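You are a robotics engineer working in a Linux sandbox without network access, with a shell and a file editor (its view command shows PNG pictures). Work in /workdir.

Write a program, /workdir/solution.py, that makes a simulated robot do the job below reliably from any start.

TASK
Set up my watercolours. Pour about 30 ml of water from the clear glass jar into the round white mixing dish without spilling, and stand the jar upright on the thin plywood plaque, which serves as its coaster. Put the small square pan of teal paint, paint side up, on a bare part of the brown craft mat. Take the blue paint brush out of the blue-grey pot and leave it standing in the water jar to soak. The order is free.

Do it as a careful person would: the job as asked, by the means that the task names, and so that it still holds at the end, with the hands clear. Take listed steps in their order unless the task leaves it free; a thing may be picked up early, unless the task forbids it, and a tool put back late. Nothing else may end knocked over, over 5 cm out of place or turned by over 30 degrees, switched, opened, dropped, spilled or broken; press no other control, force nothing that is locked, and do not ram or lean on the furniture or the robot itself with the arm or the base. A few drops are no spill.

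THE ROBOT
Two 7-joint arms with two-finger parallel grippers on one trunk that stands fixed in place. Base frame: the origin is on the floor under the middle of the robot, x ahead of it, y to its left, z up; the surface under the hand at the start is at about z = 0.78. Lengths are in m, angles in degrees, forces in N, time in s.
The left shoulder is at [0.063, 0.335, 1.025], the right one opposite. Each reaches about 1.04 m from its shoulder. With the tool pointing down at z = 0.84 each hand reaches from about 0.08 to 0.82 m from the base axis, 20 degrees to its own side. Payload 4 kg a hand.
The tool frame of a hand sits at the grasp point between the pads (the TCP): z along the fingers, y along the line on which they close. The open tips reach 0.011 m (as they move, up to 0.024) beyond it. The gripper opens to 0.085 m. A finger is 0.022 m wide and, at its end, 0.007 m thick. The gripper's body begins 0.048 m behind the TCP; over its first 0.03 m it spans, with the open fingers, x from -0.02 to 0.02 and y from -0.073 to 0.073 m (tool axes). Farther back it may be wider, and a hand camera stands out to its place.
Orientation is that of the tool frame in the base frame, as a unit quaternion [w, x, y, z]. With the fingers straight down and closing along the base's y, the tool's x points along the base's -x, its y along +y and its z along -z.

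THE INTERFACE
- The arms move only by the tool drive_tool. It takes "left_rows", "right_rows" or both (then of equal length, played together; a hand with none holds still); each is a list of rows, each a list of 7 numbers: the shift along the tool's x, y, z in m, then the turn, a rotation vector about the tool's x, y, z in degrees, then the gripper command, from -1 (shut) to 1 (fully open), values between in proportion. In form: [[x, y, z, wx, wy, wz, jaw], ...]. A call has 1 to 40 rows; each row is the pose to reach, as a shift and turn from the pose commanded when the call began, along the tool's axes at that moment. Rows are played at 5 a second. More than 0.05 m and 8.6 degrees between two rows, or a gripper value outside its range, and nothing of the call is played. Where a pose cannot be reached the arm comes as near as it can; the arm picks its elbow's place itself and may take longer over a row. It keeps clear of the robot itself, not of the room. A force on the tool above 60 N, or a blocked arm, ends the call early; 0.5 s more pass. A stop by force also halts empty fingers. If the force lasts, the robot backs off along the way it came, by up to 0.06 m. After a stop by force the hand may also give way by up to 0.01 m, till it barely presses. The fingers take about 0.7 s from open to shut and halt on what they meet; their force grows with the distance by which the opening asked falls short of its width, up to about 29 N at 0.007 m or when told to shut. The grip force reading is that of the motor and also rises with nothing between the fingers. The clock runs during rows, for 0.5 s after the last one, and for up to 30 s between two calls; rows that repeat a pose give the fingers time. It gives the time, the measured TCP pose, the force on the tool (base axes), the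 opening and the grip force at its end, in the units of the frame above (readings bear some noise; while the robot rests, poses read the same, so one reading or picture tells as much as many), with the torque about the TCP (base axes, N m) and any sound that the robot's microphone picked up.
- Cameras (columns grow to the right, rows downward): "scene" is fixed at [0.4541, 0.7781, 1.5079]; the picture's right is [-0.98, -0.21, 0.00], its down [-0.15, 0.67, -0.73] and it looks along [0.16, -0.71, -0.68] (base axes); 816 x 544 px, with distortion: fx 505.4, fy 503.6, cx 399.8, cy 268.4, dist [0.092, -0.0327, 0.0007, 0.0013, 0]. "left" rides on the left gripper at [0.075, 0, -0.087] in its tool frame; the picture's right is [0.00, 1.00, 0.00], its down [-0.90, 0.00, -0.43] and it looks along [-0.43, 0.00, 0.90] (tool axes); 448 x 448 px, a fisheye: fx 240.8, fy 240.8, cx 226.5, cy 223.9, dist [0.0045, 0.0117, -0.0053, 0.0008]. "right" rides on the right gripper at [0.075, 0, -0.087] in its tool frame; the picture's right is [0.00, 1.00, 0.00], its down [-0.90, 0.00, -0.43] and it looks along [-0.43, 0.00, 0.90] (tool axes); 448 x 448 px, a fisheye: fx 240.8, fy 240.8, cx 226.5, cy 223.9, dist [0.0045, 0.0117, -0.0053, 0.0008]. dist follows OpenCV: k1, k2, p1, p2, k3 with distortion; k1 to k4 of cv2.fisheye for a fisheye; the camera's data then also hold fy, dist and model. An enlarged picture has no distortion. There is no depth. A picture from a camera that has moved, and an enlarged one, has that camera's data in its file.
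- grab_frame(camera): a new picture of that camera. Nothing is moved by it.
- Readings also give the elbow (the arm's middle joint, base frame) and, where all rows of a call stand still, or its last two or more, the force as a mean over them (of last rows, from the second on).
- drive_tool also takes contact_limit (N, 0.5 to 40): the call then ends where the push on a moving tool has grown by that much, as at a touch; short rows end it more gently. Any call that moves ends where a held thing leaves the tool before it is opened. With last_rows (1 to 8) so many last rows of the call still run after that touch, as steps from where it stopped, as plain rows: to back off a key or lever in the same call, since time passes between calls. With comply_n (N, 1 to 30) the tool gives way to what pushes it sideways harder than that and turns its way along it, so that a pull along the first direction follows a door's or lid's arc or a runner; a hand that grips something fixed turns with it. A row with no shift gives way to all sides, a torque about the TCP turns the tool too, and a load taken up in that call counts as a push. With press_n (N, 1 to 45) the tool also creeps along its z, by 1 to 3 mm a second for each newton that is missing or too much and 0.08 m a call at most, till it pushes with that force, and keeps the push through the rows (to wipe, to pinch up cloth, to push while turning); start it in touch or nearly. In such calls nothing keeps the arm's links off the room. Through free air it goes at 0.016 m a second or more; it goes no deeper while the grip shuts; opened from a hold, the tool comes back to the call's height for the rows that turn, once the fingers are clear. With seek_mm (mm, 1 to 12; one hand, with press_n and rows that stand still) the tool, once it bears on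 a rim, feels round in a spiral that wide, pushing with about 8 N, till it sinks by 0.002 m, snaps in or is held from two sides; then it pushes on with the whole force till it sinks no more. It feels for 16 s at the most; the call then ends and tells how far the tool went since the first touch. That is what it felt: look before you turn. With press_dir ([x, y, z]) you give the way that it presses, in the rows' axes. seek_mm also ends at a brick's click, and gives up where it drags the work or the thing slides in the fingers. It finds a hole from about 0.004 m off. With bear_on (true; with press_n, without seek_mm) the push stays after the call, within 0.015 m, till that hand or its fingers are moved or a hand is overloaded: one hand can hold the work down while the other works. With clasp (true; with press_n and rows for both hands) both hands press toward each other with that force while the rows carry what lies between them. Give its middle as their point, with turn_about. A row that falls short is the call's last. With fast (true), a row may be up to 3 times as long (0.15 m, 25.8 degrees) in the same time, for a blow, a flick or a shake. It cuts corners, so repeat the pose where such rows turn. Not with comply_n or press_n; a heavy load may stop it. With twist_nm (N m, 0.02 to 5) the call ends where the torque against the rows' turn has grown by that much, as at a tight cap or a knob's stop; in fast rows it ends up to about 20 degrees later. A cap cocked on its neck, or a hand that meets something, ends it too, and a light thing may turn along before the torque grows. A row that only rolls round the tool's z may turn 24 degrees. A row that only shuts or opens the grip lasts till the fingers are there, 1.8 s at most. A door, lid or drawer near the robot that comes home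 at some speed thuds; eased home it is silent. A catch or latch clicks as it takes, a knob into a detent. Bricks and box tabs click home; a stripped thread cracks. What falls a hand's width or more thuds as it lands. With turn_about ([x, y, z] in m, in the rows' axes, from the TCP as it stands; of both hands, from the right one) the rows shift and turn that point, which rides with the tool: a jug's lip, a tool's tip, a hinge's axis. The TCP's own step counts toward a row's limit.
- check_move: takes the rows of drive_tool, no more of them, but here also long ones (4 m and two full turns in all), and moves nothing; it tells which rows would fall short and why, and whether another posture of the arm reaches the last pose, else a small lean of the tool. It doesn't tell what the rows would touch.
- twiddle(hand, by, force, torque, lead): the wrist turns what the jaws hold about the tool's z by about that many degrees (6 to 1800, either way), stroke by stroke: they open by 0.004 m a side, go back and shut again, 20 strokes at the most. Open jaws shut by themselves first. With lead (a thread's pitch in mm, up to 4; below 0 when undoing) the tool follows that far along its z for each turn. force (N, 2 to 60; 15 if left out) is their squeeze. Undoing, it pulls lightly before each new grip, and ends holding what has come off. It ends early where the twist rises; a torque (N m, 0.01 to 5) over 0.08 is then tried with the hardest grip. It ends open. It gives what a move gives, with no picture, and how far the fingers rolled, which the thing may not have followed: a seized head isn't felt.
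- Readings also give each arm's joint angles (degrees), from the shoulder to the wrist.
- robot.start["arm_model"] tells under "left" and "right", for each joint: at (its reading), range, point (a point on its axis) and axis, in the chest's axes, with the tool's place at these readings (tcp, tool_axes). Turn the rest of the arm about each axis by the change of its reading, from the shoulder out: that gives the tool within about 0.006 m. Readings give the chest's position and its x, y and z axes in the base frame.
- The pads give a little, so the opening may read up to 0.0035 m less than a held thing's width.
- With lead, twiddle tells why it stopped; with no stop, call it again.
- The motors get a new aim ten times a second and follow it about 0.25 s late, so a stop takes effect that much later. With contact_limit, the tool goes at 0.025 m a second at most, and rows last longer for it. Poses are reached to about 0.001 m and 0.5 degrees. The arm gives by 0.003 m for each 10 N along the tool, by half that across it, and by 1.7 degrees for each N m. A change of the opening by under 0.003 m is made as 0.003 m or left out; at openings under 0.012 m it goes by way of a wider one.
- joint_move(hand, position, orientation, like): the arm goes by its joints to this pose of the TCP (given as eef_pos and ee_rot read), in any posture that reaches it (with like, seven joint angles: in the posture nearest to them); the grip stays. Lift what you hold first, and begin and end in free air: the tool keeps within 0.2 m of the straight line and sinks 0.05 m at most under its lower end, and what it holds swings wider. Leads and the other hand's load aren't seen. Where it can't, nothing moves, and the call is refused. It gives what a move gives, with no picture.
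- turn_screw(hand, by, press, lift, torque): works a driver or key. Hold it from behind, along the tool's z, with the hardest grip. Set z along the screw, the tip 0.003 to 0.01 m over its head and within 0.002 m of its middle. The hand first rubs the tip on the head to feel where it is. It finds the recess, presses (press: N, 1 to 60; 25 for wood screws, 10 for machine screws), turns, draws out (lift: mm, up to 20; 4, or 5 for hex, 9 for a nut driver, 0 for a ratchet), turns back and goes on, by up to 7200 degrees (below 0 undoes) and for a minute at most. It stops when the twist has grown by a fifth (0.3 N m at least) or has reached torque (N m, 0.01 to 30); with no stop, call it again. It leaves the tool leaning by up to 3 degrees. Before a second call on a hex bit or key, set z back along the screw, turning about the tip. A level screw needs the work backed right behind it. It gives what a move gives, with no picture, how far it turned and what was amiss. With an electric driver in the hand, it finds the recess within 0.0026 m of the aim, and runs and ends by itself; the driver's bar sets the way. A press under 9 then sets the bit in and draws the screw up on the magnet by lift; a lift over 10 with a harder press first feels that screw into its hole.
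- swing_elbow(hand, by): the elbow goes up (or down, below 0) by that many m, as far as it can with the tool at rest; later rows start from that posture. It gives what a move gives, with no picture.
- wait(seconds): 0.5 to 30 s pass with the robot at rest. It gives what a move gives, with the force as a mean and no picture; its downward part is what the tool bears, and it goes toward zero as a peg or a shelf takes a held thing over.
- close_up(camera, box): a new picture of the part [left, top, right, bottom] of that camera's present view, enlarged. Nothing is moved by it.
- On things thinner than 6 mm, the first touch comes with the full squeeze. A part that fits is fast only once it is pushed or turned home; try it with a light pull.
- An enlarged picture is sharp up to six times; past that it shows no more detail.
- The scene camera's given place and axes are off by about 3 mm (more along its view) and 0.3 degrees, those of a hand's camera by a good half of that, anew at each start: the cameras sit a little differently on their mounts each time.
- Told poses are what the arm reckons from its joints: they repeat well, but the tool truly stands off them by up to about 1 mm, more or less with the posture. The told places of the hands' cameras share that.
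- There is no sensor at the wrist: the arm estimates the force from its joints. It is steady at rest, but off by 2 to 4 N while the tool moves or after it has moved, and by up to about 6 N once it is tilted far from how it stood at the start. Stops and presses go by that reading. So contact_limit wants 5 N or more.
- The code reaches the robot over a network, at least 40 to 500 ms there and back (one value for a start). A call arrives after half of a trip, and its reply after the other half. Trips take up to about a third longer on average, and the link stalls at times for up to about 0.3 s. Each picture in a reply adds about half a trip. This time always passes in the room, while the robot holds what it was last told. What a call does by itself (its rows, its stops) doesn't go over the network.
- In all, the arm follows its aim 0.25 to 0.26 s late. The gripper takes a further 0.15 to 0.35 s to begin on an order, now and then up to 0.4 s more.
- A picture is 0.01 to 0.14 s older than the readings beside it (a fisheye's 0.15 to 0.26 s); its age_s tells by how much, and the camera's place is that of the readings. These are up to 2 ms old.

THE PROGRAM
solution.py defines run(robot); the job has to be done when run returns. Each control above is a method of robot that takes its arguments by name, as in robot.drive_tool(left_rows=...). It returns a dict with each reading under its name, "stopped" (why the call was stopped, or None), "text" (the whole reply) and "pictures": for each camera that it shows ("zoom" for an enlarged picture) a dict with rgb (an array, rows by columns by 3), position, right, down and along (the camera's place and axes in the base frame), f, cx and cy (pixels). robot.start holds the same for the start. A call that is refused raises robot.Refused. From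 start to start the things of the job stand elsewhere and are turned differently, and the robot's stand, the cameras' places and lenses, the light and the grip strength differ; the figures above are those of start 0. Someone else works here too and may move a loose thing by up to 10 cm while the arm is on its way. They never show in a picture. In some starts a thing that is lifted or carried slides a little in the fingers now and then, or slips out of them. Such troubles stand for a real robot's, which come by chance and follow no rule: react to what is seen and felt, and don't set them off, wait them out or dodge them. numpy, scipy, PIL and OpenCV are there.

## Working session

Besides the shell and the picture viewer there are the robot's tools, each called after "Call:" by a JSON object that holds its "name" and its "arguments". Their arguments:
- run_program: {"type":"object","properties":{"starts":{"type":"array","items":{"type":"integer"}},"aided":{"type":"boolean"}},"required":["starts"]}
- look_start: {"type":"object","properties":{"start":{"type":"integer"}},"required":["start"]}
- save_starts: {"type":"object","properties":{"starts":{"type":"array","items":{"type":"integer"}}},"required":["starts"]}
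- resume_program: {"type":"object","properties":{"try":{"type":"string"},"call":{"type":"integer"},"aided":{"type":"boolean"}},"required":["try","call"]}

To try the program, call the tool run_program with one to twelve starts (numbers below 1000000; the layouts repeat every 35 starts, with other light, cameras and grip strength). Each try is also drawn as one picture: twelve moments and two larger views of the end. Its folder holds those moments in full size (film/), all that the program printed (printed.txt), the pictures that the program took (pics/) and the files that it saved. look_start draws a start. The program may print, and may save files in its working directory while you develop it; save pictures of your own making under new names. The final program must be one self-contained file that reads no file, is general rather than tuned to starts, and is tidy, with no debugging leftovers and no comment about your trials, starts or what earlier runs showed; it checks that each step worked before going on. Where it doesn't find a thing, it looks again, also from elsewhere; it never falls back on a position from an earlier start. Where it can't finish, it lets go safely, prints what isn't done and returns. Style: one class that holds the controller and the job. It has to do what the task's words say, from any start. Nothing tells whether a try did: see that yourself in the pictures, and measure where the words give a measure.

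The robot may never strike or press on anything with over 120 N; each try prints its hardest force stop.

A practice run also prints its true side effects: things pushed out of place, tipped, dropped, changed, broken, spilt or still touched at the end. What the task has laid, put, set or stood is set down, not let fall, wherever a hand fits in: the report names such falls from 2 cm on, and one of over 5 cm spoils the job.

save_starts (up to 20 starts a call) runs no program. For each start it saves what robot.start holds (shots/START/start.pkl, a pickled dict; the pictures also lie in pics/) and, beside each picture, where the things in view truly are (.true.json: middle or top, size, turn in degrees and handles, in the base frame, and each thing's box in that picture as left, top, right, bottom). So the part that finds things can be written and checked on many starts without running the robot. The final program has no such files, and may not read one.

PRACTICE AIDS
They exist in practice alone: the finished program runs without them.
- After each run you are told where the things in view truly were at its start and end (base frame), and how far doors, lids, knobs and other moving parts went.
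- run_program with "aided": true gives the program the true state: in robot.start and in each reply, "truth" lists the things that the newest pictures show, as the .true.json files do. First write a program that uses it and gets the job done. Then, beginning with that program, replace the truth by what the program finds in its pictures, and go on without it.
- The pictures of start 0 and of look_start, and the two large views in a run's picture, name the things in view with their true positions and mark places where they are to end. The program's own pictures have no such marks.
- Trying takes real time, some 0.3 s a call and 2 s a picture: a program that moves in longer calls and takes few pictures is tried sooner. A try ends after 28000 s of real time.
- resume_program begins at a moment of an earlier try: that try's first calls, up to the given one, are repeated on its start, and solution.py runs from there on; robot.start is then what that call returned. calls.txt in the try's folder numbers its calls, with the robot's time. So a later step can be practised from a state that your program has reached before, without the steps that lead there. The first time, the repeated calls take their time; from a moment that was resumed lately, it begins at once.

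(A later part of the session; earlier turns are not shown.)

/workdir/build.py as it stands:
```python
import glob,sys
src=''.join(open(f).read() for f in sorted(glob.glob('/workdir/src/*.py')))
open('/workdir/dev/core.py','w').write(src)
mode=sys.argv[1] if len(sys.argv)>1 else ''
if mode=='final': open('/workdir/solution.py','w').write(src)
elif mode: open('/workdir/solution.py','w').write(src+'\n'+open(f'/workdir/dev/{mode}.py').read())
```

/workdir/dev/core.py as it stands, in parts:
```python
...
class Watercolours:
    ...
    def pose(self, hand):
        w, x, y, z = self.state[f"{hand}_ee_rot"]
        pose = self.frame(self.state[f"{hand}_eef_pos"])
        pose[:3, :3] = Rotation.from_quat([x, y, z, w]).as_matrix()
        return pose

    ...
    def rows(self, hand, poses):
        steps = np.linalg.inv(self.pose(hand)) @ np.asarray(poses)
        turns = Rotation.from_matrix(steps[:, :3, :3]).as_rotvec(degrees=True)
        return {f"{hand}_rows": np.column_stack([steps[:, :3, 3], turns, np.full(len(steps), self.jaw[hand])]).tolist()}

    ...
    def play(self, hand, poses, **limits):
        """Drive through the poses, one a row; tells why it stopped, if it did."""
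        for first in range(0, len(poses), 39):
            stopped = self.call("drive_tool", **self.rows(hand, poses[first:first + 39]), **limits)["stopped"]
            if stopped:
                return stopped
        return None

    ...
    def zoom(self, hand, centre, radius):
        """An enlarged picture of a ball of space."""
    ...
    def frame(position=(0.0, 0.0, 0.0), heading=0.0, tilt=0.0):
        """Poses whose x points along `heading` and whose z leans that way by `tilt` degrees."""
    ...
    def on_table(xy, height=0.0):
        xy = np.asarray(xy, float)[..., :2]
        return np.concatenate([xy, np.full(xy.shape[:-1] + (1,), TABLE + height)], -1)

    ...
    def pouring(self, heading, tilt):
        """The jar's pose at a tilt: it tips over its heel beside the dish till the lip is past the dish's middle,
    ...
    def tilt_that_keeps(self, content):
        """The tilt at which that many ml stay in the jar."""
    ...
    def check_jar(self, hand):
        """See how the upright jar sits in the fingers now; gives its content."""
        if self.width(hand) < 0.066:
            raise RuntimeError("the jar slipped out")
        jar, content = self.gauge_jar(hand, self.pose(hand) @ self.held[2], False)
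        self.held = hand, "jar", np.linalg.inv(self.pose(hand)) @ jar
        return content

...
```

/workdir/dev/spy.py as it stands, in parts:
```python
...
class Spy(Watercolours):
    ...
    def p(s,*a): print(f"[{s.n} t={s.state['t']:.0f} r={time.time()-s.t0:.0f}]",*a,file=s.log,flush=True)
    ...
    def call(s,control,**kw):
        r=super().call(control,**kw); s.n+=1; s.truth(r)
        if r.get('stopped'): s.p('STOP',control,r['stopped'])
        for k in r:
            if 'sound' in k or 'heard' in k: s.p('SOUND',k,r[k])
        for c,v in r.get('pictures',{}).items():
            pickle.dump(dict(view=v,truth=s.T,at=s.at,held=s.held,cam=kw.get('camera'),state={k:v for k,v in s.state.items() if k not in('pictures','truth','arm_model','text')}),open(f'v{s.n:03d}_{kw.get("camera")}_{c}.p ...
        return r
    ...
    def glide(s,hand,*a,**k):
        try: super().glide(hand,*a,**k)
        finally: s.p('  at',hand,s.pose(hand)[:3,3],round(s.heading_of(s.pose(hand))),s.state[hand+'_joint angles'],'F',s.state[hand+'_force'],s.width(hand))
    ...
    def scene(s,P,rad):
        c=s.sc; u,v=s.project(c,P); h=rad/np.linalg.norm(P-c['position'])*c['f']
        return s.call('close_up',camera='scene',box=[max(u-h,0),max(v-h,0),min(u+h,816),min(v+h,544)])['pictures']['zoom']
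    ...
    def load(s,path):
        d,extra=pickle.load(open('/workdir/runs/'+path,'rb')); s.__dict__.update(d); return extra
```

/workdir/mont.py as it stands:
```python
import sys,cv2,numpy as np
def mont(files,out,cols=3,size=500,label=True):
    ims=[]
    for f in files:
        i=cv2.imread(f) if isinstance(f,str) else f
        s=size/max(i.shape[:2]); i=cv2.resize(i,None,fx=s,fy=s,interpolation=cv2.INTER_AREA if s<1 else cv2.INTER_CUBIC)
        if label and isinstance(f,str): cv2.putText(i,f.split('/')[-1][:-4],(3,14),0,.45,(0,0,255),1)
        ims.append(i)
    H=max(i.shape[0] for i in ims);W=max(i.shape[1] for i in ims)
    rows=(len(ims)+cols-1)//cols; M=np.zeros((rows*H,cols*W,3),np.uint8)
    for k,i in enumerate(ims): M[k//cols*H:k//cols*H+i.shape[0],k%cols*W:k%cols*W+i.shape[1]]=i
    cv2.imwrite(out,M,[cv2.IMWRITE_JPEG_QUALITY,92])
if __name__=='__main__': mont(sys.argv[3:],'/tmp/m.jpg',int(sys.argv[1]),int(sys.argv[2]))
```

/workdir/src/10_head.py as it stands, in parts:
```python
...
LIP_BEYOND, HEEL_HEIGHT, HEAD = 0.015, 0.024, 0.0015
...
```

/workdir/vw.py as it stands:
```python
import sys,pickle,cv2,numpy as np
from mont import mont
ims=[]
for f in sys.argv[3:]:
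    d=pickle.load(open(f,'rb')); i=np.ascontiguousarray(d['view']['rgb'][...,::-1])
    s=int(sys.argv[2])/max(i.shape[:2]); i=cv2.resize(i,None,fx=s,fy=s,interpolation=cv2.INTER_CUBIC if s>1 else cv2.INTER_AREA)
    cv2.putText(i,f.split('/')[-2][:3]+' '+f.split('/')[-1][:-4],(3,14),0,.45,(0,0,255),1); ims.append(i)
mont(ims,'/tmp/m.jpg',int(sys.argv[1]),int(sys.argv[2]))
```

Call:
{"name": "run_program", "arguments": {"starts": [0,37,38], "aided": true}}

```text
start 0: the program ran to its end; ended at 110 s after 50 calls; force stops 0; side effects: none; picture: runs/010_start0/film.png
truly, at the start (base frame, m): water jar middle [0.625, -0.042, 0.827], turned -100.0 degrees; mixing dish middle [0.575, 0.078, 0.793], turned -8.0 degrees; front plaque face top [0.556, -0.366, 0.784], turned 142.0 degrees; paint pan middle [0.581, 0.253, 0.787], turned 125.0 degrees; craft mat top [0.85, 0.28, 0.78], turned -90.0 degrees; paint brush middle [0.743, -0.184, 0.88], turned -90.0 degrees; water jar top [0.625, -0.042, 0.786], turned -100.0 degrees; plywood plaque middle [0.556, -0.366, 0.782], turned 139.0 degrees; brush pot middle [0.743, -0.158, 0.832], turned -90.0 degrees
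truly, at the end (base frame, m): water jar middle [0.554, -0.363, 0.831], turned -119.0 degrees; mixing dish middle [0.575, 0.078, 0.793], turned -8.0 degrees; front plaque face top [0.556, -0.366, 0.784], turned 142.0 degrees; paint pan middle [0.581, 0.253, 0.787], turned 125.0 degrees; craft mat top [0.85, 0.28, 0.78], turned -90.0 degrees; paint brush middle [0.743, -0.184, 0.88], turned -90.0 degrees; water jar top [0.554, -0.363, 0.79], turned -119.0 degrees; plywood plaque middle [0.556, -0.366, 0.782], turned 139.0 degrees
truly, parts that move: press platen slides from 0 (shut) to 41 (open) mm: 0 at the start, 0 to 0 on the way, 0 at the end; screw handle turns from 0 (shut) to 360 (open) degrees: 0 at the start, 0 to 0 on the way, 0 at the end

start 37: the program ran to its end; ended at 110 s after 51 calls; force stops 0; side effects: none; picture: runs/010_start37/film.png
truly, at the start (base frame, m): water jar middle [0.492, -0.173, 0.827], turned -143.0 degrees; mixing dish middle [0.514, 0.067, 0.793], turned 0.0 degrees; front plaque face top [0.405, -0.302, 0.784], turned -42.0 degrees; paint pan middle [0.416, 0.209, 0.787], turned -61.0 degrees; craft mat top [0.75, 0.28, 0.78], turned -90.0 degrees; paint brush middle [0.643, -0.184, 0.88], turned -90.0 degrees; water jar top [0.492, -0.173, 0.786], turned -143.0 degrees; plywood plaque middle [0.405, -0.302, 0.782], turned -45.0 degrees; brush pot middle [0.643, -0.158, 0.832], turned -90.0 degrees; screw handle middle [0.755, -0.456, 1.001], turned to 0.0 degrees (shut 0.0, open 360.0); ink bottle cap middle [0.618, 0.021, 0.829], turned -140.0 degrees; ink bottle middle [0.618, 0.021, 0.806], turned -140.0 degrees; press platen middle [0.755, -0.44, 0.859], slid to 0.0 (shut 0.0, open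 0.041); marker middle [0.713, 0.029, 0.787], turned -73.0 degrees
truly, at the end (base frame, m): water jar middle [0.409, -0.302, 0.831], turned -148.0 degrees; mixing dish middle [0.514, 0.067, 0.793], turned 0.0 degrees; front plaque face top [0.405, -0.303, 0.784], turned -42.0 degrees; paint pan middle [0.416, 0.209, 0.787], turned -61.0 degrees; craft mat top [0.75, 0.28, 0.78], turned -90.0 degrees; paint brush middle [0.643, -0.184, 0.88], turned -90.0 degrees; water jar top [0.409, -0.302, 0.79], turned -148.0 degrees; plywood plaque middle [0.405, -0.303, 0.782], turned -45.0 degrees; brush pot middle [0.643, -0.158, 0.832], turned -90.0 degrees; ink bottle cap middle [0.618, 0.021, 0.829], turned -140.0 degrees; ink bottle middle [0.618, 0.021, 0.806], turned -140.0 degrees; screw handle middle [0.755, -0.456, 1.001], turned to 0.0 degrees (shut 0.0, open 360.0)
truly, parts that move: screw handle turns from 0 (shut) to 360 (open) degrees: 0 at the start, 0 to 0 on the way, 0 at the end; press platen slides from 0 (shut) to 41 (open) mm: 0 at the start, 0 to 0 on the way, 0 at the end

start 38: the program ran to its end; ended at 134 s after 50 calls; force stops 0; side effects: none; picture: runs/010_start38/film.png
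truly, at the start (base frame, m): water jar middle [0.474, -0.08, 0.827], turned -56.0 degrees; mixing dish middle [0.4, 0.113, 0.793], turned 36.0 degrees; front plaque face top [0.5, -0.33, 0.784], turned 133.0 degrees; paint pan middle [0.351, 0.295, 0.787], turned -91.0 degrees; craft mat top [0.75, 0.28, 0.78], turned -90.0 degrees; paint brush middle [0.643, -0.184, 0.88], turned -90.0 degrees; water jar top [0.474, -0.08, 0.786], turned -56.0 degrees; brush pot middle [0.643, -0.158, 0.832], turned -90.0 degrees; plywood plaque middle [0.5, -0.33, 0.782], turned 130.0 degrees; screw handle middle [0.755, -0.456, 1.001], turned to 0.0 degrees (shut 0.0, open 360.0); ink bottle cap middle [0.618, 0.021, 0.829], turned -140.0 degrees; ink bottle middle [0.618, 0.021, 0.806], turned -140.0 degrees; press platen middle [0.755, -0.44, 0.859], slid to 0.0 (shut 0.0, open 0.041); marker middle [0.713, 0.029, 0.787], turned -73.0 degrees
truly, at the end (base frame, m): water jar middle [0.502, -0.328, 0.831], turned -50.0 degrees; mixing dish middle [0.4, 0.113, 0.793], turned 36.0 degrees; front plaque face top [0.5, -0.33, 0.784], turned 133.0 degrees; paint pan middle [0.351, 0.295, 0.787], turned -91.0 degrees; craft mat top [0.75, 0.28, 0.78], turned -90.0 degrees; paint brush middle [0.643, -0.184, 0.88], turned -90.0 degrees; water jar top [0.502, -0.328, 0.79], turned -50.0 degrees; brush pot middle [0.643, -0.158, 0.832], turned -90.0 degrees; plywood plaque middle [0.5, -0.33, 0.782], turned 130.0 degrees; ink bottle cap middle [0.618, 0.021, 0.829], turned -140.0 degrees; ink bottle middle [0.618, 0.021, 0.806], turned -140.0 degrees
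truly, parts that move: screw handle turns from 0 (shut) to 360 (open) degrees: 0 at the start, 0 to 0 on the way, 0 at the end; press platen slides from 0 (shut) to 41 (open) mm: 0 at the start, 0 to 0 on the way, 0 at the end
```

```bash
cd /workdir; for k in 0 37 38; do echo == $k; grep -v "  at\|survey" runs/010_start$k/log.txt | cut -c1-200; done; python3 vw.py 4 420 $(for k in 0 37 38; do ls runs/010_start$k/*scene_zoom.pkl; ls runs/010_start$k/*_zoom.pkl | grep -v scene | tail -2 | head -1; done)
```

```text
== 0
[6 t=31 r=29] choose left 14 0.839 0.0 True
[8 t=37 r=49] near jar [3. 0.] 0.84
[9 t=37 r=50] gauge True [1.6 1.2 1.7] tilt 0.0 0 ml 139.8 [1.   0.89]
[11 t=39 r=53] gauge True [1.3 0.9 1.8] tilt 0.0 0 ml 139.7 [1.   0.88]
[15 t=47 r=61] gauge False [1.8 1.1 1.9] tilt 0.2 0 ml 139.0 [1.   0.77]
[17 t=47 r=64] refresh pan [-31.  -1.] 0.15
[17 t=47 r=64] refresh dish [ 51. -90.] 0.39
[17 t=47 r=64] refresh pot [3. 4.] 0.71
[17 t=47 r=64] refresh plaque [0. 2.] 0.88
[18 t=47 r=65] choose left 12 1.128 0.0 True
[20 t=54 r=75] gauge False [2.2 0.5 1.2] tilt 0.4 0 ml 136.0 [0.96 0.84]
[21 t=54 r=77] locate dish [2.7 0.8] 0.94 0.97
[21 t=54 r=77] prepour left -70.0 138.967
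[21 t=54 r=77] CHECKPOINT 21
[22 t=60 r=90] ready left 60.438 65.734
[23 t=62 r=103] aim left 60.438 65.734
[25 t=66 r=124] held left 60.438 65.734
[31 t=78 r=157] gauge False [2.  0.3 2. ] tilt 0.3 0 ml 105.9 [0.99 0.74]
[31 t=78 r=157] poured left 33.066
[35 t=78 r=163] refresh pan [ 1. -1.] 0.24
[35 t=78 r=163] refresh dish [2.7 0.8] 0.93
[35 t=78 r=163] refresh pot [3. 4.] 0.72
[35 t=78 r=164] refresh plaque [0. 2.] 0.89
[36 t=78 r=165] choose left 12 0.004 0.0 True
[38 t=89 r=177] gauge False [2.2 1.1 1.5] tilt 1.6 2 ml 107.0 [1.   0.86]
[38 t=89 r=177] over left
[43 t=95 r=186] STOP drive_tool stopped in row 8 (left hand): the force on the tool changed by as much as was asked; the commanded pose now lies on the row's line, as far along as the tool got
[43 t=95 r=186]   lowered 2.2 F [1.0, 0.5, -0.7]
[45 t=99 r=190] CHECKPOINT 45
[50 t=110 r=208] end
== 37
[7 t=32 r=29] choose left 11 0.98 0.0 True
[9 t=37 r=44] near jar [0. 1.] 0.84
[10 t=37 r=45] gauge True [-1.   1.4  1.9] tilt 0.0 0 ml 140.8 [1.   0.85]
[12 t=40 r=47] gauge True [-1.1  1.3  2.1] tilt 0.0 0 ml 140.6 [1.   0.84]
[16 t=47 r=56] gauge False [-0.9  1.4  1.4] tilt 0.3 0 ml 140.2 [1.  0.7]
[18 t=47 r=58] refresh dish [-58. 109.] 0.39
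[18 t=47 r=59] refresh plaque [-1.  0.] 0.91
[18 t=47 r=59] refresh pot [5. 6.] 0.73
[18 t=47 r=59] refresh pan [0. 7.] 0.23
[19 t=47 r=60] choose left 10 1.469 0.0 True
[21 t=55 r=69] gauge False [-0.5  2.1  1.7] tilt 0.3 0 ml 138.7 [1.   0.64]
[22 t=55 r=70] locate dish [-0.2  1.3] 0.93 0.95
[22 t=55 r=70] prepour left -80.0 140.207
[22 t=55 r=70] CHECKPOINT 22
[23 t=60 r=79] ready left 60.225 65.507
[24 t=63 r=92] aim left 60.225 65.507
[26 t=67 r=112] held left 60.225 65.507
[32 t=78 r=146] gauge False [-0.6  1.6  2.5] tilt 0.4 0 ml 112.2 [0.99 0.66]
[32 t=78 r=146] poured left 28.023
[36 t=78 r=151] refresh dish [-0.2  1.3] 0.91
[36 t=78 r=151] refresh plaque [1. 4.] 0.9
[36 t=78 r=151] refresh pot [5. 6.] 0.74
[36 t=78 r=151] refresh pan [2. 7.] 0.67
[37 t=78 r=153] choose left 10 0.007 0.0 True
[39 t=88 r=165] gauge False [-1.1  1.9  2.1] tilt 0.6 0 ml 112.2 [1.   0.69]
[39 t=88 r=165] over left
[44 t=94 r=173]   lowered 1.4 F [1.8, -3.3, 7.4]
[46 t=99 r=178] CHECKPOINT 46
[51 t=110 r=196] end
== 38
[6 t=32 r=29] choose left 9 1.614 0.0 True
[8 t=39 r=43] near jar [ 0. -2.] 0.79
[9 t=39 r=45] gauge True [-0.  -0.1  3.2] tilt 0.0 0 ml 141.6 [1.   0.86]
[11 t=43 r=49] gauge True [0.2 0.2 3.3] tilt 0.0 0 ml 141.4 [1.   0.83]
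[15 t=53 r=60] gauge False [ 0.5 -0.7  2. ] tilt 0.7 0 ml 139.3 [1.  0.7]
[17 t=53 r=64] refresh plaque [0. 4.] 0.9
[17 t=53 r=64] refresh pot [3. 6.] 0.73
[17 t=53 r=64] refresh pan [-1.  9.] 0.63
[17 t=53 r=64] refresh dish [-74. -69.] 0.31
[18 t=53 r=65] choose left 7 2.832 0.132 True
[20 t=62 r=74] gauge False [-0.2 -0.8  1.9] tilt 0.2 1 ml 135.7 [1.   0.73]
[21 t=62 r=76] locate dish [ 0.4 -1.4] 0.92 0.96
[21 t=62 r=76] prepour left -95.0 139.327
[21 t=62 r=76] CHECKPOINT 21
[22 t=70 r=88] ready left 60.376 65.668
[23 t=72 r=101] aim left 60.376 65.668
[25 t=77 r=125] held left 60.376 65.668
[31 t=91 r=168] gauge False [ 0.6 -0.1  2.3] tilt 0.7 1 ml 104.1 [1.  0.7]
[31 t=91 r=168] poured left 35.185
[35 t=91 r=178] refresh plaque [0. 4.] 0.9
[35 t=91 r=178] refresh pot [3. 6.] 0.75
[35 t=91 r=178] refresh pan [-3.  7.] 0.48
[35 t=91 r=178] refresh dish [ 0.4 -1.4] 0.9
[36 t=91 r=179] choose left 10 0.151 0.04 True
[38 t=105 r=195] gauge False [ 0.7 -0.1  2.5] tilt 0.2 0 ml 103.3 [1.  0.8]
[38 t=105 r=195] over left
[43 t=115 r=209] STOP drive_tool stopped in row 9 (left hand): the force on the tool changed by as much as was asked; the commanded pose now lies on the row's line, as far along as the tool got
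[43 t=115 r=209]   lowered 2.2 F [-0.7, 0.0, 0.2]
[45 t=119 r=212] CHECKPOINT 45
[50 t=133 r=232] end
```

View /tmp/m.jpg

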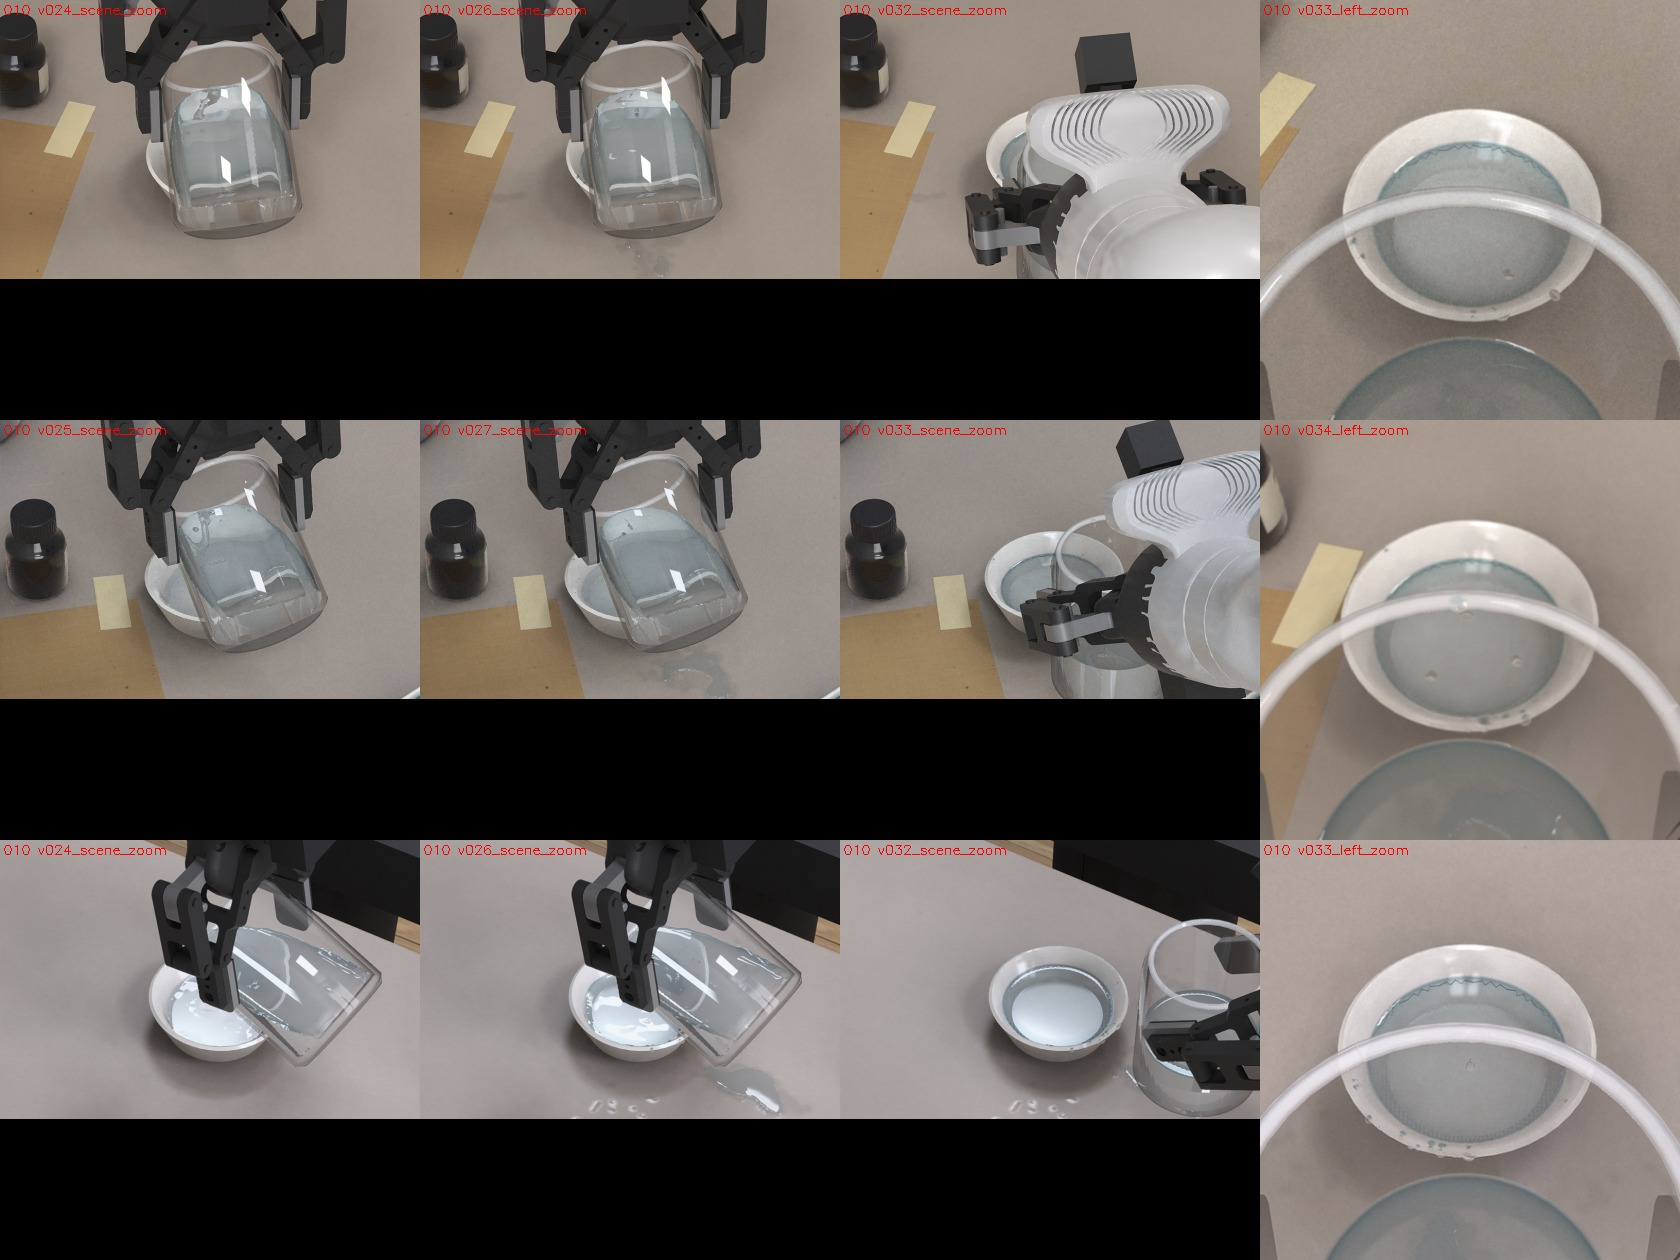

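```bash
cd /workdir && cat > dev/pour2.py <<'E'
PARAM={}
exec(open('/workdir/dev/spy.py').read())
import json
def run(robot):
    global LIP_BEYOND,HEEL_HEIGHT
    q=json.load(open('/workdir/dev/queue.json')); P=q.pop(0); json.dump(q,open('/workdir/dev/queue.json','w'))
    s=Spy(robot); e=s.load(P['ck']); hand,heading,content=e['hand'],e['heading'],e['content']
    s.p(P); LIP_BEYOND=P.get('lip',.015); HEEL_HEIGHT=P.get('heel',.024)
    s.call('wait',seconds=2); c0=s.check_jar(hand)
    grip=np.linalg.inv(s.held[2]); aim=s.tilt_that_keeps(content-30); rows=np.array(P['rows'],float)+aim
    s.glide(hand,s.pouring(heading,np.linspace(0,rows[0],16))@grip,step=.012,turn=3.0)
    s.play(hand,list(s.pouring(heading,rows)@grip))
    s.scene(s.on_table(s.at['dish'],.02),.1)
    s.glide(hand,s.pouring(heading,np.linspace(rows[-1],0,16))@grip,step=.012,turn=3.0)
    s.call('wait',seconds=2); c1=s.check_jar(hand); s.p('RESULT',round(content,1),round(c0,1),round(c1,1),'poured',round(content-c1,1))
    s.glide(hand,s.frame([-.1*np.cos(np.radians(heading)),-.1*np.sin(np.radians(heading)),0.03])@s.pose(hand),step=.015)
    s.zoom(hand,s.on_table(s.at['dish'],.015),.06)
    s.scene(s.on_table(s.at['dish'],.0),.11)
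    s.zoom(hand,s.on_table(s.at['dish'],.0),.13)
E
python3 build.py pour2; cat > dev/queue.json <<'E'
[{"ck":"010_start38/ck021.pkl","rows":[-12,-10,-7,-4,-1,1,2,2,2,-2,-8,-14,-18,-20,-20]},
{"ck":"010_start38/ck021.pkl","rows":[-12,-9,-4,1,4,5,4,-2,-9,-15,-19,-20,-20]},
{"ck":"010_start38/ck021.pkl","lip":0.025,"heel":0.03,"rows":[-12,-10,-7,-4,-1,1,2,2,2,-2,-8,-14,-18,-20,-20]}]
E
```

```text
(no output)
```

Call:
{"name": "resume_program", "arguments": {"try": "010_start38", "call": 21}}

```text
start 38: the program ran to its end; ended at 93 s after 12 calls; force stops 0; side effects: water jar is still touched; picture: runs/011_start38/film.png
truly, at the start (base frame, m): water jar middle [0.474, -0.08, 0.827], turned -56.0 degrees; mixing dish middle [0.4, 0.113, 0.793], turned 36.0 degrees; front plaque face top [0.5, -0.33, 0.784], turned 133.0 degrees; paint pan middle [0.351, 0.295, 0.787], turned -91.0 degrees; craft mat top [0.75, 0.28, 0.78], turned -90.0 degrees; paint brush middle [0.643, -0.184, 0.88], turned -90.0 degrees; water jar top [0.474, -0.08, 0.786], turned -56.0 degrees; brush pot middle [0.643, -0.158, 0.832], turned -90.0 degrees; plywood plaque middle [0.5, -0.33, 0.782], turned 130.0 degrees; screw handle middle [0.755, -0.456, 1.001], turned to 0.0 degrees (shut 0.0, open 360.0); ink bottle cap middle [0.618, 0.021, 0.829], turned -140.0 degrees; ink bottle middle [0.618, 0.021, 0.806], turned -140.0 degrees; press platen middle [0.755, -0.44, 0.859], slid to 0.0 (shut 0.0, open 0.041); marker middle [0.713, 0.029, 0.787], turned -73.0 degrees
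truly, at the end (base frame, m): water jar middle [0.417, 0.309, 0.879], turned -65.0 degrees; mixing dish middle [0.4, 0.113, 0.793], turned 36.0 degrees; front plaque face top [0.5, -0.33, 0.784], turned 133.0 degrees; paint pan middle [0.351, 0.295, 0.787], turned -91.0 degrees; craft mat top [0.75, 0.28, 0.78], turned -90.0 degrees; paint brush middle [0.643, -0.184, 0.88], turned -90.0 degrees; water jar top [0.418, 0.309, 0.837], turned -65.0 degrees; white journal card middle [0.731, 0.309, 0.781], its own corners [[0.632, 0.383, 0.781], [0.626, 0.244, 0.781], [0.829, 0.235, 0.781], [0.835, 0.374, 0.781]], 100% lying open; ink bottle cap middle [0.618, 0.021, 0.829], turned -140.0 degrees; ink bottle middle [0.618, 0.021, 0.806], turned -140.0 degrees; burnisher middle [0.668, 0.555, 0.783], turned -3.0 degrees; dictionary page middle [0.757, 0.202, 0.781], its own corners [[0.647, 0.265, 0.781], [0.668, 0.111, 0.783], [0.867, 0.14, 0.783], [0.847, 0.292, 0.781]], 100% lying open; screw handle middle [0.755, -0.456, 1.001], turned to 0.0 degrees (shut 0.0, open 360.0); cream card panel middle [0.771, 0.14, 0.781], its own corners [[0.674, 0.152, 0.781], [0.725, 0.053, 0.781], [0.869, 0.128, 0.781], [0.818, 0.226, 0.781]], 100% lying open; marker middle [0.713, 0.029, 0.787], turned -73.0 degrees
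truly, parts that move: screw handle turns from 0 (shut) to 360 (open) degrees: 0 at the start, 0 to 0 on the way, 0 at the end; press platen slides from 0 (shut) to 41 (open) mm: 0 at the start, 0 to 0 on the way, 0 at the end
```

Call:
{"name": "resume_program", "arguments": {"try": "010_start38", "call": 21}}

```text
start 38: the program ran to its end; ended at 93 s after 12 calls; force stops 0; side effects: water jar is still touched; picture: runs/012_start38/film.png
truly, at the start (base frame, m): water jar middle [0.474, -0.08, 0.827], turned -56.0 degrees; mixing dish middle [0.4, 0.113, 0.793], turned 36.0 degrees; front plaque face top [0.5, -0.33, 0.784], turned 133.0 degrees; paint pan middle [0.351, 0.295, 0.787], turned -91.0 degrees; craft mat top [0.75, 0.28, 0.78], turned -90.0 degrees; paint brush middle [0.643, -0.184, 0.88], turned -90.0 degrees; water jar top [0.474, -0.08, 0.786], turned -56.0 degrees; brush pot middle [0.643, -0.158, 0.832], turned -90.0 degrees; plywood plaque middle [0.5, -0.33, 0.782], turned 130.0 degrees; screw handle middle [0.755, -0.456, 1.001], turned to 0.0 degrees (shut 0.0, open 360.0); ink bottle cap middle [0.618, 0.021, 0.829], turned -140.0 degrees; ink bottle middle [0.618, 0.021, 0.806], turned -140.0 degrees; press platen middle [0.755, -0.44, 0.859], slid to 0.0 (shut 0.0, open 0.041); marker middle [0.713, 0.029, 0.787], turned -73.0 degrees
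truly, at the end (base frame, m): water jar middle [0.418, 0.307, 0.879], turned -66.0 degrees; mixing dish middle [0.4, 0.113, 0.793], turned 36.0 degrees; front plaque face top [0.5, -0.33, 0.784], turned 133.0 degrees; paint pan middle [0.351, 0.295, 0.787], turned -91.0 degrees; craft mat top [0.75, 0.28, 0.78], turned -90.0 degrees; paint brush middle [0.643, -0.184, 0.88], turned -90.0 degrees; water jar top [0.419, 0.308, 0.837], turned -66.0 degrees; white journal card middle [0.731, 0.309, 0.781], its own corners [[0.632, 0.383, 0.781], [0.626, 0.244, 0.781], [0.829, 0.235, 0.781], [0.835, 0.374, 0.781]], 100% lying open; ink bottle cap middle [0.618, 0.021, 0.829], turned -140.0 degrees; ink bottle middle [0.618, 0.021, 0.806], turned -140.0 degrees; burnisher middle [0.668, 0.555, 0.783], turned -3.0 degrees; dictionary page middle [0.757, 0.202, 0.781], its own corners [[0.647, 0.265, 0.781], [0.668, 0.111, 0.783], [0.867, 0.14, 0.783], [0.847, 0.292, 0.781]], 100% lying open; screw handle middle [0.755, -0.456, 1.001], turned to 0.0 degrees (shut 0.0, open 360.0); cream card panel middle [0.771, 0.14, 0.781], its own corners [[0.674, 0.152, 0.781], [0.725, 0.053, 0.781], [0.869, 0.128, 0.781], [0.818, 0.226, 0.781]], 100% lying open; marker middle [0.713, 0.029, 0.787], turned -73.0 degrees
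truly, parts that move: screw handle turns from 0 (shut) to 360 (open) degrees: 0 at the start, 0 to 0 on the way, 0 at the end; press platen slides from 0 (shut) to 41 (open) mm: 0 at the start, 0 to 0 on the way, 0 at the end
```

Call:
{"name": "resume_program", "arguments": {"try": "010_start38", "call": 21}}

```text
start 38: the program ran to its end; ended at 93 s after 12 calls; force stops 0; side effects: spilled 7 ml or g; water jar is still touched; something was spilt; picture: runs/013_start38/film.png
truly, at the start (base frame, m): water jar middle [0.474, -0.08, 0.827], turned -56.0 degrees; mixing dish middle [0.4, 0.113, 0.793], turned 36.0 degrees; front plaque face top [0.5, -0.33, 0.784], turned 133.0 degrees; paint pan middle [0.351, 0.295, 0.787], turned -91.0 degrees; craft mat top [0.75, 0.28, 0.78], turned -90.0 degrees; paint brush middle [0.643, -0.184, 0.88], turned -90.0 degrees; water jar top [0.474, -0.08, 0.786], turned -56.0 degrees; brush pot middle [0.643, -0.158, 0.832], turned -90.0 degrees; plywood plaque middle [0.5, -0.33, 0.782], turned 130.0 degrees; screw handle middle [0.755, -0.456, 1.001], turned to 0.0 degrees (shut 0.0, open 360.0); ink bottle cap middle [0.618, 0.021, 0.829], turned -140.0 degrees; ink bottle middle [0.618, 0.021, 0.806], turned -140.0 degrees; press platen middle [0.755, -0.44, 0.859], slid to 0.0 (shut 0.0, open 0.041); marker middle [0.713, 0.029, 0.787], turned -73.0 degrees
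truly, at the end (base frame, m): water jar middle [0.418, 0.307, 0.885], turned -65.0 degrees; mixing dish middle [0.4, 0.113, 0.793], turned 36.0 degrees; front plaque face top [0.5, -0.33, 0.784], turned 133.0 degrees; paint pan middle [0.351, 0.295, 0.787], turned -91.0 degrees; craft mat top [0.75, 0.28, 0.78], turned -90.0 degrees; paint brush middle [0.643, -0.184, 0.88], turned -90.0 degrees; water jar top [0.418, 0.308, 0.843], turned -65.0 degrees; white journal card middle [0.731, 0.309, 0.781], its own corners [[0.632, 0.383, 0.781], [0.626, 0.244, 0.781], [0.829, 0.235, 0.781], [0.835, 0.374, 0.781]], 100% lying open; ink bottle cap middle [0.618, 0.021, 0.829], turned -140.0 degrees; ink bottle middle [0.618, 0.021, 0.806], turned -140.0 degrees; burnisher middle [0.668, 0.555, 0.783], turned -3.0 degrees; dictionary page middle [0.757, 0.202, 0.781], its own corners [[0.647, 0.265, 0.781], [0.668, 0.111, 0.783], [0.867, 0.14, 0.783], [0.847, 0.292, 0.781]], 100% lying open; screw handle middle [0.755, -0.456, 1.001], turned to 0.0 degrees (shut 0.0, open 360.0); cream card panel middle [0.771, 0.14, 0.781], its own corners [[0.674, 0.152, 0.781], [0.725, 0.053, 0.781], [0.869, 0.128, 0.781], [0.818, 0.226, 0.781]], 100% lying open; marker middle [0.713, 0.029, 0.787], turned -73.0 degrees
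truly, parts that move: screw handle turns from 0 (shut) to 360 (open) degrees: 0 at the start, 0 to 0 on the way, 0 at the end; press platen slides from 0 (shut) to 41 (open) mm: 0 at the start, 0 to 0 on the way, 0 at the end
```

```bash
cd /workdir; cat > pv.sh <<'E'
F=""; for r in "$@"; do d=$(ls -d runs/${r}_*); echo $d; grep -h "ck'\|RESULT\|STOP\|SOUND" $d/log.txt | cut -c1-220; F="$F $(ls $d/v*pkl | tail -3)"; done; python3 vw.py 3 440 $F
E
bash pv.sh 011 012 013
```

```text
runs/011_start38
[21 t=64 r=0] {'ck': '010_start38/ck021.pkl', 'rows': [-12, -10, -7, -4, -1, 1, 2, 2, 2, -2, -8, -14, -18, -20, -20]}
[29 t=86 r=78] RESULT 139.3 137.6 110.1 poured 29.2
runs/012_start38
[21 t=64 r=0] {'ck': '010_start38/ck021.pkl', 'rows': [-12, -9, -4, 1, 4, 5, 4, -2, -9, -15, -19, -20, -20]}
[29 t=86 r=91] RESULT 139.3 137.1 103.0 poured 36.3
runs/013_start38
[21 t=64 r=0] {'ck': '010_start38/ck021.pkl', 'lip': 0.025, 'heel': 0.03, 'rows': [-12, -10, -7, -4, -1, 1, 2, 2, 2, -2, -8, -14, -18, -20, -20]}
[29 t=86 r=92] RESULT 139.3 137.1 108.7 poured 30.6
```

View /tmp/m.jpg

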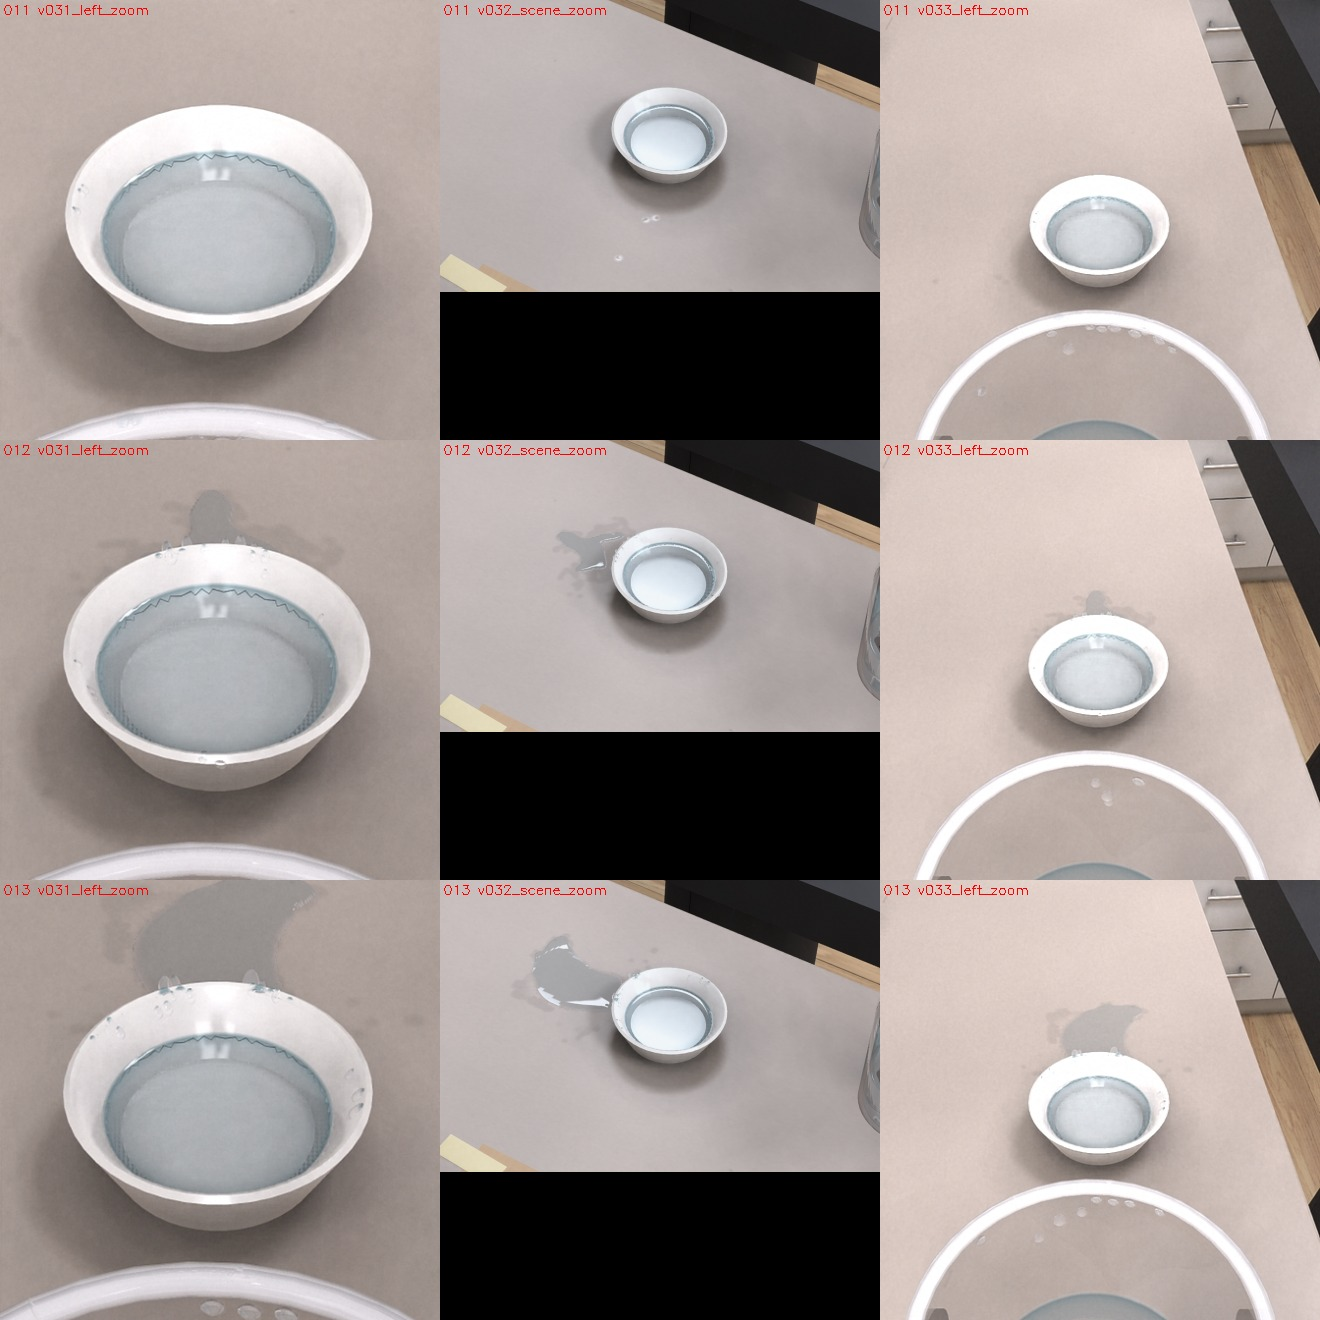

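```bash
cd /workdir && cat > dev/queue.json <<'E'
[{"ck":"010_start38/ck021.pkl","lip":0.005,"heel":0.02,"rows":[-12,-10,-7,-4,-1,1,2,2,2,-2,-8,-14,-18,-20,-20]},
{"ck":"010_start38/ck021.pkl","lip":-0.004,"heel":0.018,"rows":[-12,-10,-7,-4,-1,1,2,2,2,-2,-8,-14,-18,-20,-20]},
{"ck":"010_start38/ck021.pkl","lip":-0.09,"heel":0.02,"rows":[-12,-10,-7,-4,-1,1,2,2,2,-2,-8,-14,-18,-20,-20]}]
E
```

```text
(no output)
```

Call:
{"name": "resume_program", "arguments": {"try": "010_start38", "call": 21}}

```text
start 38: the program ran to its end; ended at 93 s after 12 calls; force stops 0; side effects: water jar is still touched; picture: runs/014_start38/film.png
truly, at the start (base frame, m): water jar middle [0.474, -0.08, 0.827], turned -56.0 degrees; mixing dish middle [0.4, 0.113, 0.793], turned 36.0 degrees; front plaque face top [0.5, -0.33, 0.784], turned 133.0 degrees; paint pan middle [0.351, 0.295, 0.787], turned -91.0 degrees; craft mat top [0.75, 0.28, 0.78], turned -90.0 degrees; paint brush middle [0.643, -0.184, 0.88], turned -90.0 degrees; water jar top [0.474, -0.08, 0.786], turned -56.0 degrees; brush pot middle [0.643, -0.158, 0.832], turned -90.0 degrees; plywood plaque middle [0.5, -0.33, 0.782], turned 130.0 degrees; screw handle middle [0.755, -0.456, 1.001], turned to 0.0 degrees (shut 0.0, open 360.0); ink bottle cap middle [0.618, 0.021, 0.829], turned -140.0 degrees; ink bottle middle [0.618, 0.021, 0.806], turned -140.0 degrees; press platen middle [0.755, -0.44, 0.859], slid to 0.0 (shut 0.0, open 0.041); marker middle [0.713, 0.029, 0.787], turned -73.0 degrees
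truly, at the end (base frame, m): water jar middle [0.417, 0.308, 0.876], turned -66.0 degrees; mixing dish middle [0.4, 0.113, 0.793], turned 36.0 degrees; front plaque face top [0.5, -0.33, 0.784], turned 133.0 degrees; paint pan middle [0.351, 0.295, 0.787], turned -91.0 degrees; craft mat top [0.75, 0.28, 0.78], turned -90.0 degrees; paint brush middle [0.643, -0.184, 0.88], turned -90.0 degrees; water jar top [0.418, 0.309, 0.834], turned -66.0 degrees; white journal card middle [0.731, 0.309, 0.781], its own corners [[0.632, 0.383, 0.781], [0.626, 0.244, 0.781], [0.829, 0.235, 0.781], [0.835, 0.374, 0.781]], 100% lying open; ink bottle cap middle [0.618, 0.021, 0.829], turned -140.0 degrees; ink bottle middle [0.618, 0.021, 0.806], turned -140.0 degrees; burnisher middle [0.668, 0.555, 0.783], turned -3.0 degrees; dictionary page middle [0.757, 0.202, 0.781], its own corners [[0.647, 0.265, 0.781], [0.668, 0.111, 0.783], [0.867, 0.14, 0.783], [0.847, 0.292, 0.781]], 100% lying open; screw handle middle [0.755, -0.456, 1.001], turned to 0.0 degrees (shut 0.0, open 360.0); cream card panel middle [0.771, 0.14, 0.781], its own corners [[0.674, 0.152, 0.781], [0.725, 0.053, 0.781], [0.869, 0.128, 0.781], [0.818, 0.226, 0.781]], 100% lying open; marker middle [0.713, 0.029, 0.787], turned -73.0 degrees
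truly, parts that move: screw handle turns from 0 (shut) to 360 (open) degrees: 0 at the start, 0 to 0 on the way, 0 at the end; press platen slides from 0 (shut) to 41 (open) mm: 0 at the start, 0 to 0 on the way, 0 at the end
```

Call:
{"name": "resume_program", "arguments": {"try": "010_start38", "call": 21}}

```text
start 38: the program ran to its end; ended at 93 s after 12 calls; force stops 0; side effects: water jar is still touched; picture: runs/015_start38/film.png
truly, at the start (base frame, m): water jar middle [0.474, -0.08, 0.827], turned -56.0 degrees; mixing dish middle [0.4, 0.113, 0.793], turned 36.0 degrees; front plaque face top [0.5, -0.33, 0.784], turned 133.0 degrees; paint pan middle [0.351, 0.295, 0.787], turned -91.0 degrees; craft mat top [0.75, 0.28, 0.78], turned -90.0 degrees; paint brush middle [0.643, -0.184, 0.88], turned -90.0 degrees; water jar top [0.474, -0.08, 0.786], turned -56.0 degrees; brush pot middle [0.643, -0.158, 0.832], turned -90.0 degrees; plywood plaque middle [0.5, -0.33, 0.782], turned 130.0 degrees; screw handle middle [0.755, -0.456, 1.001], turned to 0.0 degrees (shut 0.0, open 360.0); ink bottle cap middle [0.618, 0.021, 0.829], turned -140.0 degrees; ink bottle middle [0.618, 0.021, 0.806], turned -140.0 degrees; press platen middle [0.755, -0.44, 0.859], slid to 0.0 (shut 0.0, open 0.041); marker middle [0.713, 0.029, 0.787], turned -73.0 degrees
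truly, at the end (base frame, m): water jar middle [0.416, 0.308, 0.872], turned -65.0 degrees; mixing dish middle [0.4, 0.113, 0.793], turned 36.0 degrees; front plaque face top [0.5, -0.33, 0.784], turned 133.0 degrees; paint pan middle [0.351, 0.295, 0.787], turned -91.0 degrees; craft mat top [0.75, 0.28, 0.78], turned -90.0 degrees; paint brush middle [0.643, -0.184, 0.88], turned -90.0 degrees; water jar top [0.417, 0.309, 0.831], turned -65.0 degrees; white journal card middle [0.731, 0.309, 0.781], its own corners [[0.632, 0.383, 0.781], [0.626, 0.244, 0.781], [0.829, 0.235, 0.781], [0.835, 0.374, 0.781]], 100% lying open; ink bottle cap middle [0.618, 0.021, 0.829], turned -140.0 degrees; ink bottle middle [0.618, 0.021, 0.806], turned -140.0 degrees; burnisher middle [0.668, 0.555, 0.783], turned -3.0 degrees; dictionary page middle [0.757, 0.202, 0.781], its own corners [[0.647, 0.265, 0.781], [0.668, 0.111, 0.783], [0.867, 0.14, 0.783], [0.847, 0.292, 0.781]], 100% lying open; screw handle middle [0.755, -0.456, 1.001], turned to 0.0 degrees (shut 0.0, open 360.0); cream card panel middle [0.771, 0.14, 0.781], its own corners [[0.674, 0.152, 0.781], [0.725, 0.053, 0.781], [0.869, 0.128, 0.781], [0.818, 0.226, 0.781]], 100% lying open; marker middle [0.713, 0.029, 0.787], turned -73.0 degrees
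truly, parts that move: screw handle turns from 0 (shut) to 360 (open) degrees: 0 at the start, 0 to 0 on the way, 0 at the end; press platen slides from 0 (shut) to 41 (open) mm: 0 at the start, 0 to 0 on the way, 0 at the end
```

Call:
{"name": "resume_program", "arguments": {"try": "010_start38", "call": 21}}

```text
start 38: the program ran to its end; ended at 93 s after 12 calls; force stops 0; side effects: spilled 29 ml or g; water jar is still touched; something was spilt; picture: runs/016_start38/film.png
truly, at the start (base frame, m): water jar middle [0.474, -0.08, 0.827], turned -56.0 degrees; mixing dish middle [0.4, 0.113, 0.793], turned 36.0 degrees; front plaque face top [0.5, -0.33, 0.784], turned 133.0 degrees; paint pan middle [0.351, 0.295, 0.787], turned -91.0 degrees; craft mat top [0.75, 0.28, 0.78], turned -90.0 degrees; paint brush middle [0.643, -0.184, 0.88], turned -90.0 degrees; water jar top [0.474, -0.08, 0.786], turned -56.0 degrees; brush pot middle [0.643, -0.158, 0.832], turned -90.0 degrees; plywood plaque middle [0.5, -0.33, 0.782], turned 130.0 degrees; screw handle middle [0.755, -0.456, 1.001], turned to 0.0 degrees (shut 0.0, open 360.0); ink bottle cap middle [0.618, 0.021, 0.829], turned -140.0 degrees; ink bottle middle [0.618, 0.021, 0.806], turned -140.0 degrees; press platen middle [0.755, -0.44, 0.859], slid to 0.0 (shut 0.0, open 0.041); marker middle [0.713, 0.029, 0.787], turned -73.0 degrees
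truly, at the end (base frame, m): water jar middle [0.419, 0.333, 0.875], turned -66.0 degrees; mixing dish middle [0.4, 0.113, 0.793], turned 36.0 degrees; front plaque face top [0.5, -0.33, 0.784], turned 133.0 degrees; paint pan middle [0.351, 0.295, 0.787], turned -91.0 degrees; craft mat top [0.75, 0.28, 0.78], turned -90.0 degrees; paint brush middle [0.643, -0.184, 0.88], turned -90.0 degrees; water jar top [0.419, 0.334, 0.833], turned -66.0 degrees; white journal card middle [0.731, 0.309, 0.781], its own corners [[0.632, 0.383, 0.781], [0.626, 0.244, 0.781], [0.829, 0.235, 0.781], [0.835, 0.374, 0.781]], 100% lying open; burnisher middle [0.668, 0.555, 0.783], turned -3.0 degrees; ink bottle cap middle [0.618, 0.021, 0.829], turned -140.0 degrees; dictionary page middle [0.757, 0.202, 0.781], its own corners [[0.647, 0.265, 0.781], [0.668, 0.111, 0.783], [0.867, 0.14, 0.783], [0.847, 0.292, 0.781]], 100% lying open; ink bottle middle [0.618, 0.021, 0.806], turned -140.0 degrees; screw handle middle [0.755, -0.456, 1.001], turned to 0.0 degrees (shut 0.0, open 360.0); cream card panel middle [0.771, 0.14, 0.781], its own corners [[0.674, 0.152, 0.781], [0.725, 0.053, 0.781], [0.869, 0.128, 0.781], [0.818, 0.226, 0.781]], 100% lying open; marker middle [0.713, 0.029, 0.787], turned -73.0 degrees
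truly, parts that move: screw handle turns from 0 (shut) to 360 (open) degrees: 0 at the start, 0 to 0 on the way, 0 at the end; press platen slides from 0 (shut) to 41 (open) mm: 0 at the start, 0 to 0 on the way, 0 at the end
```

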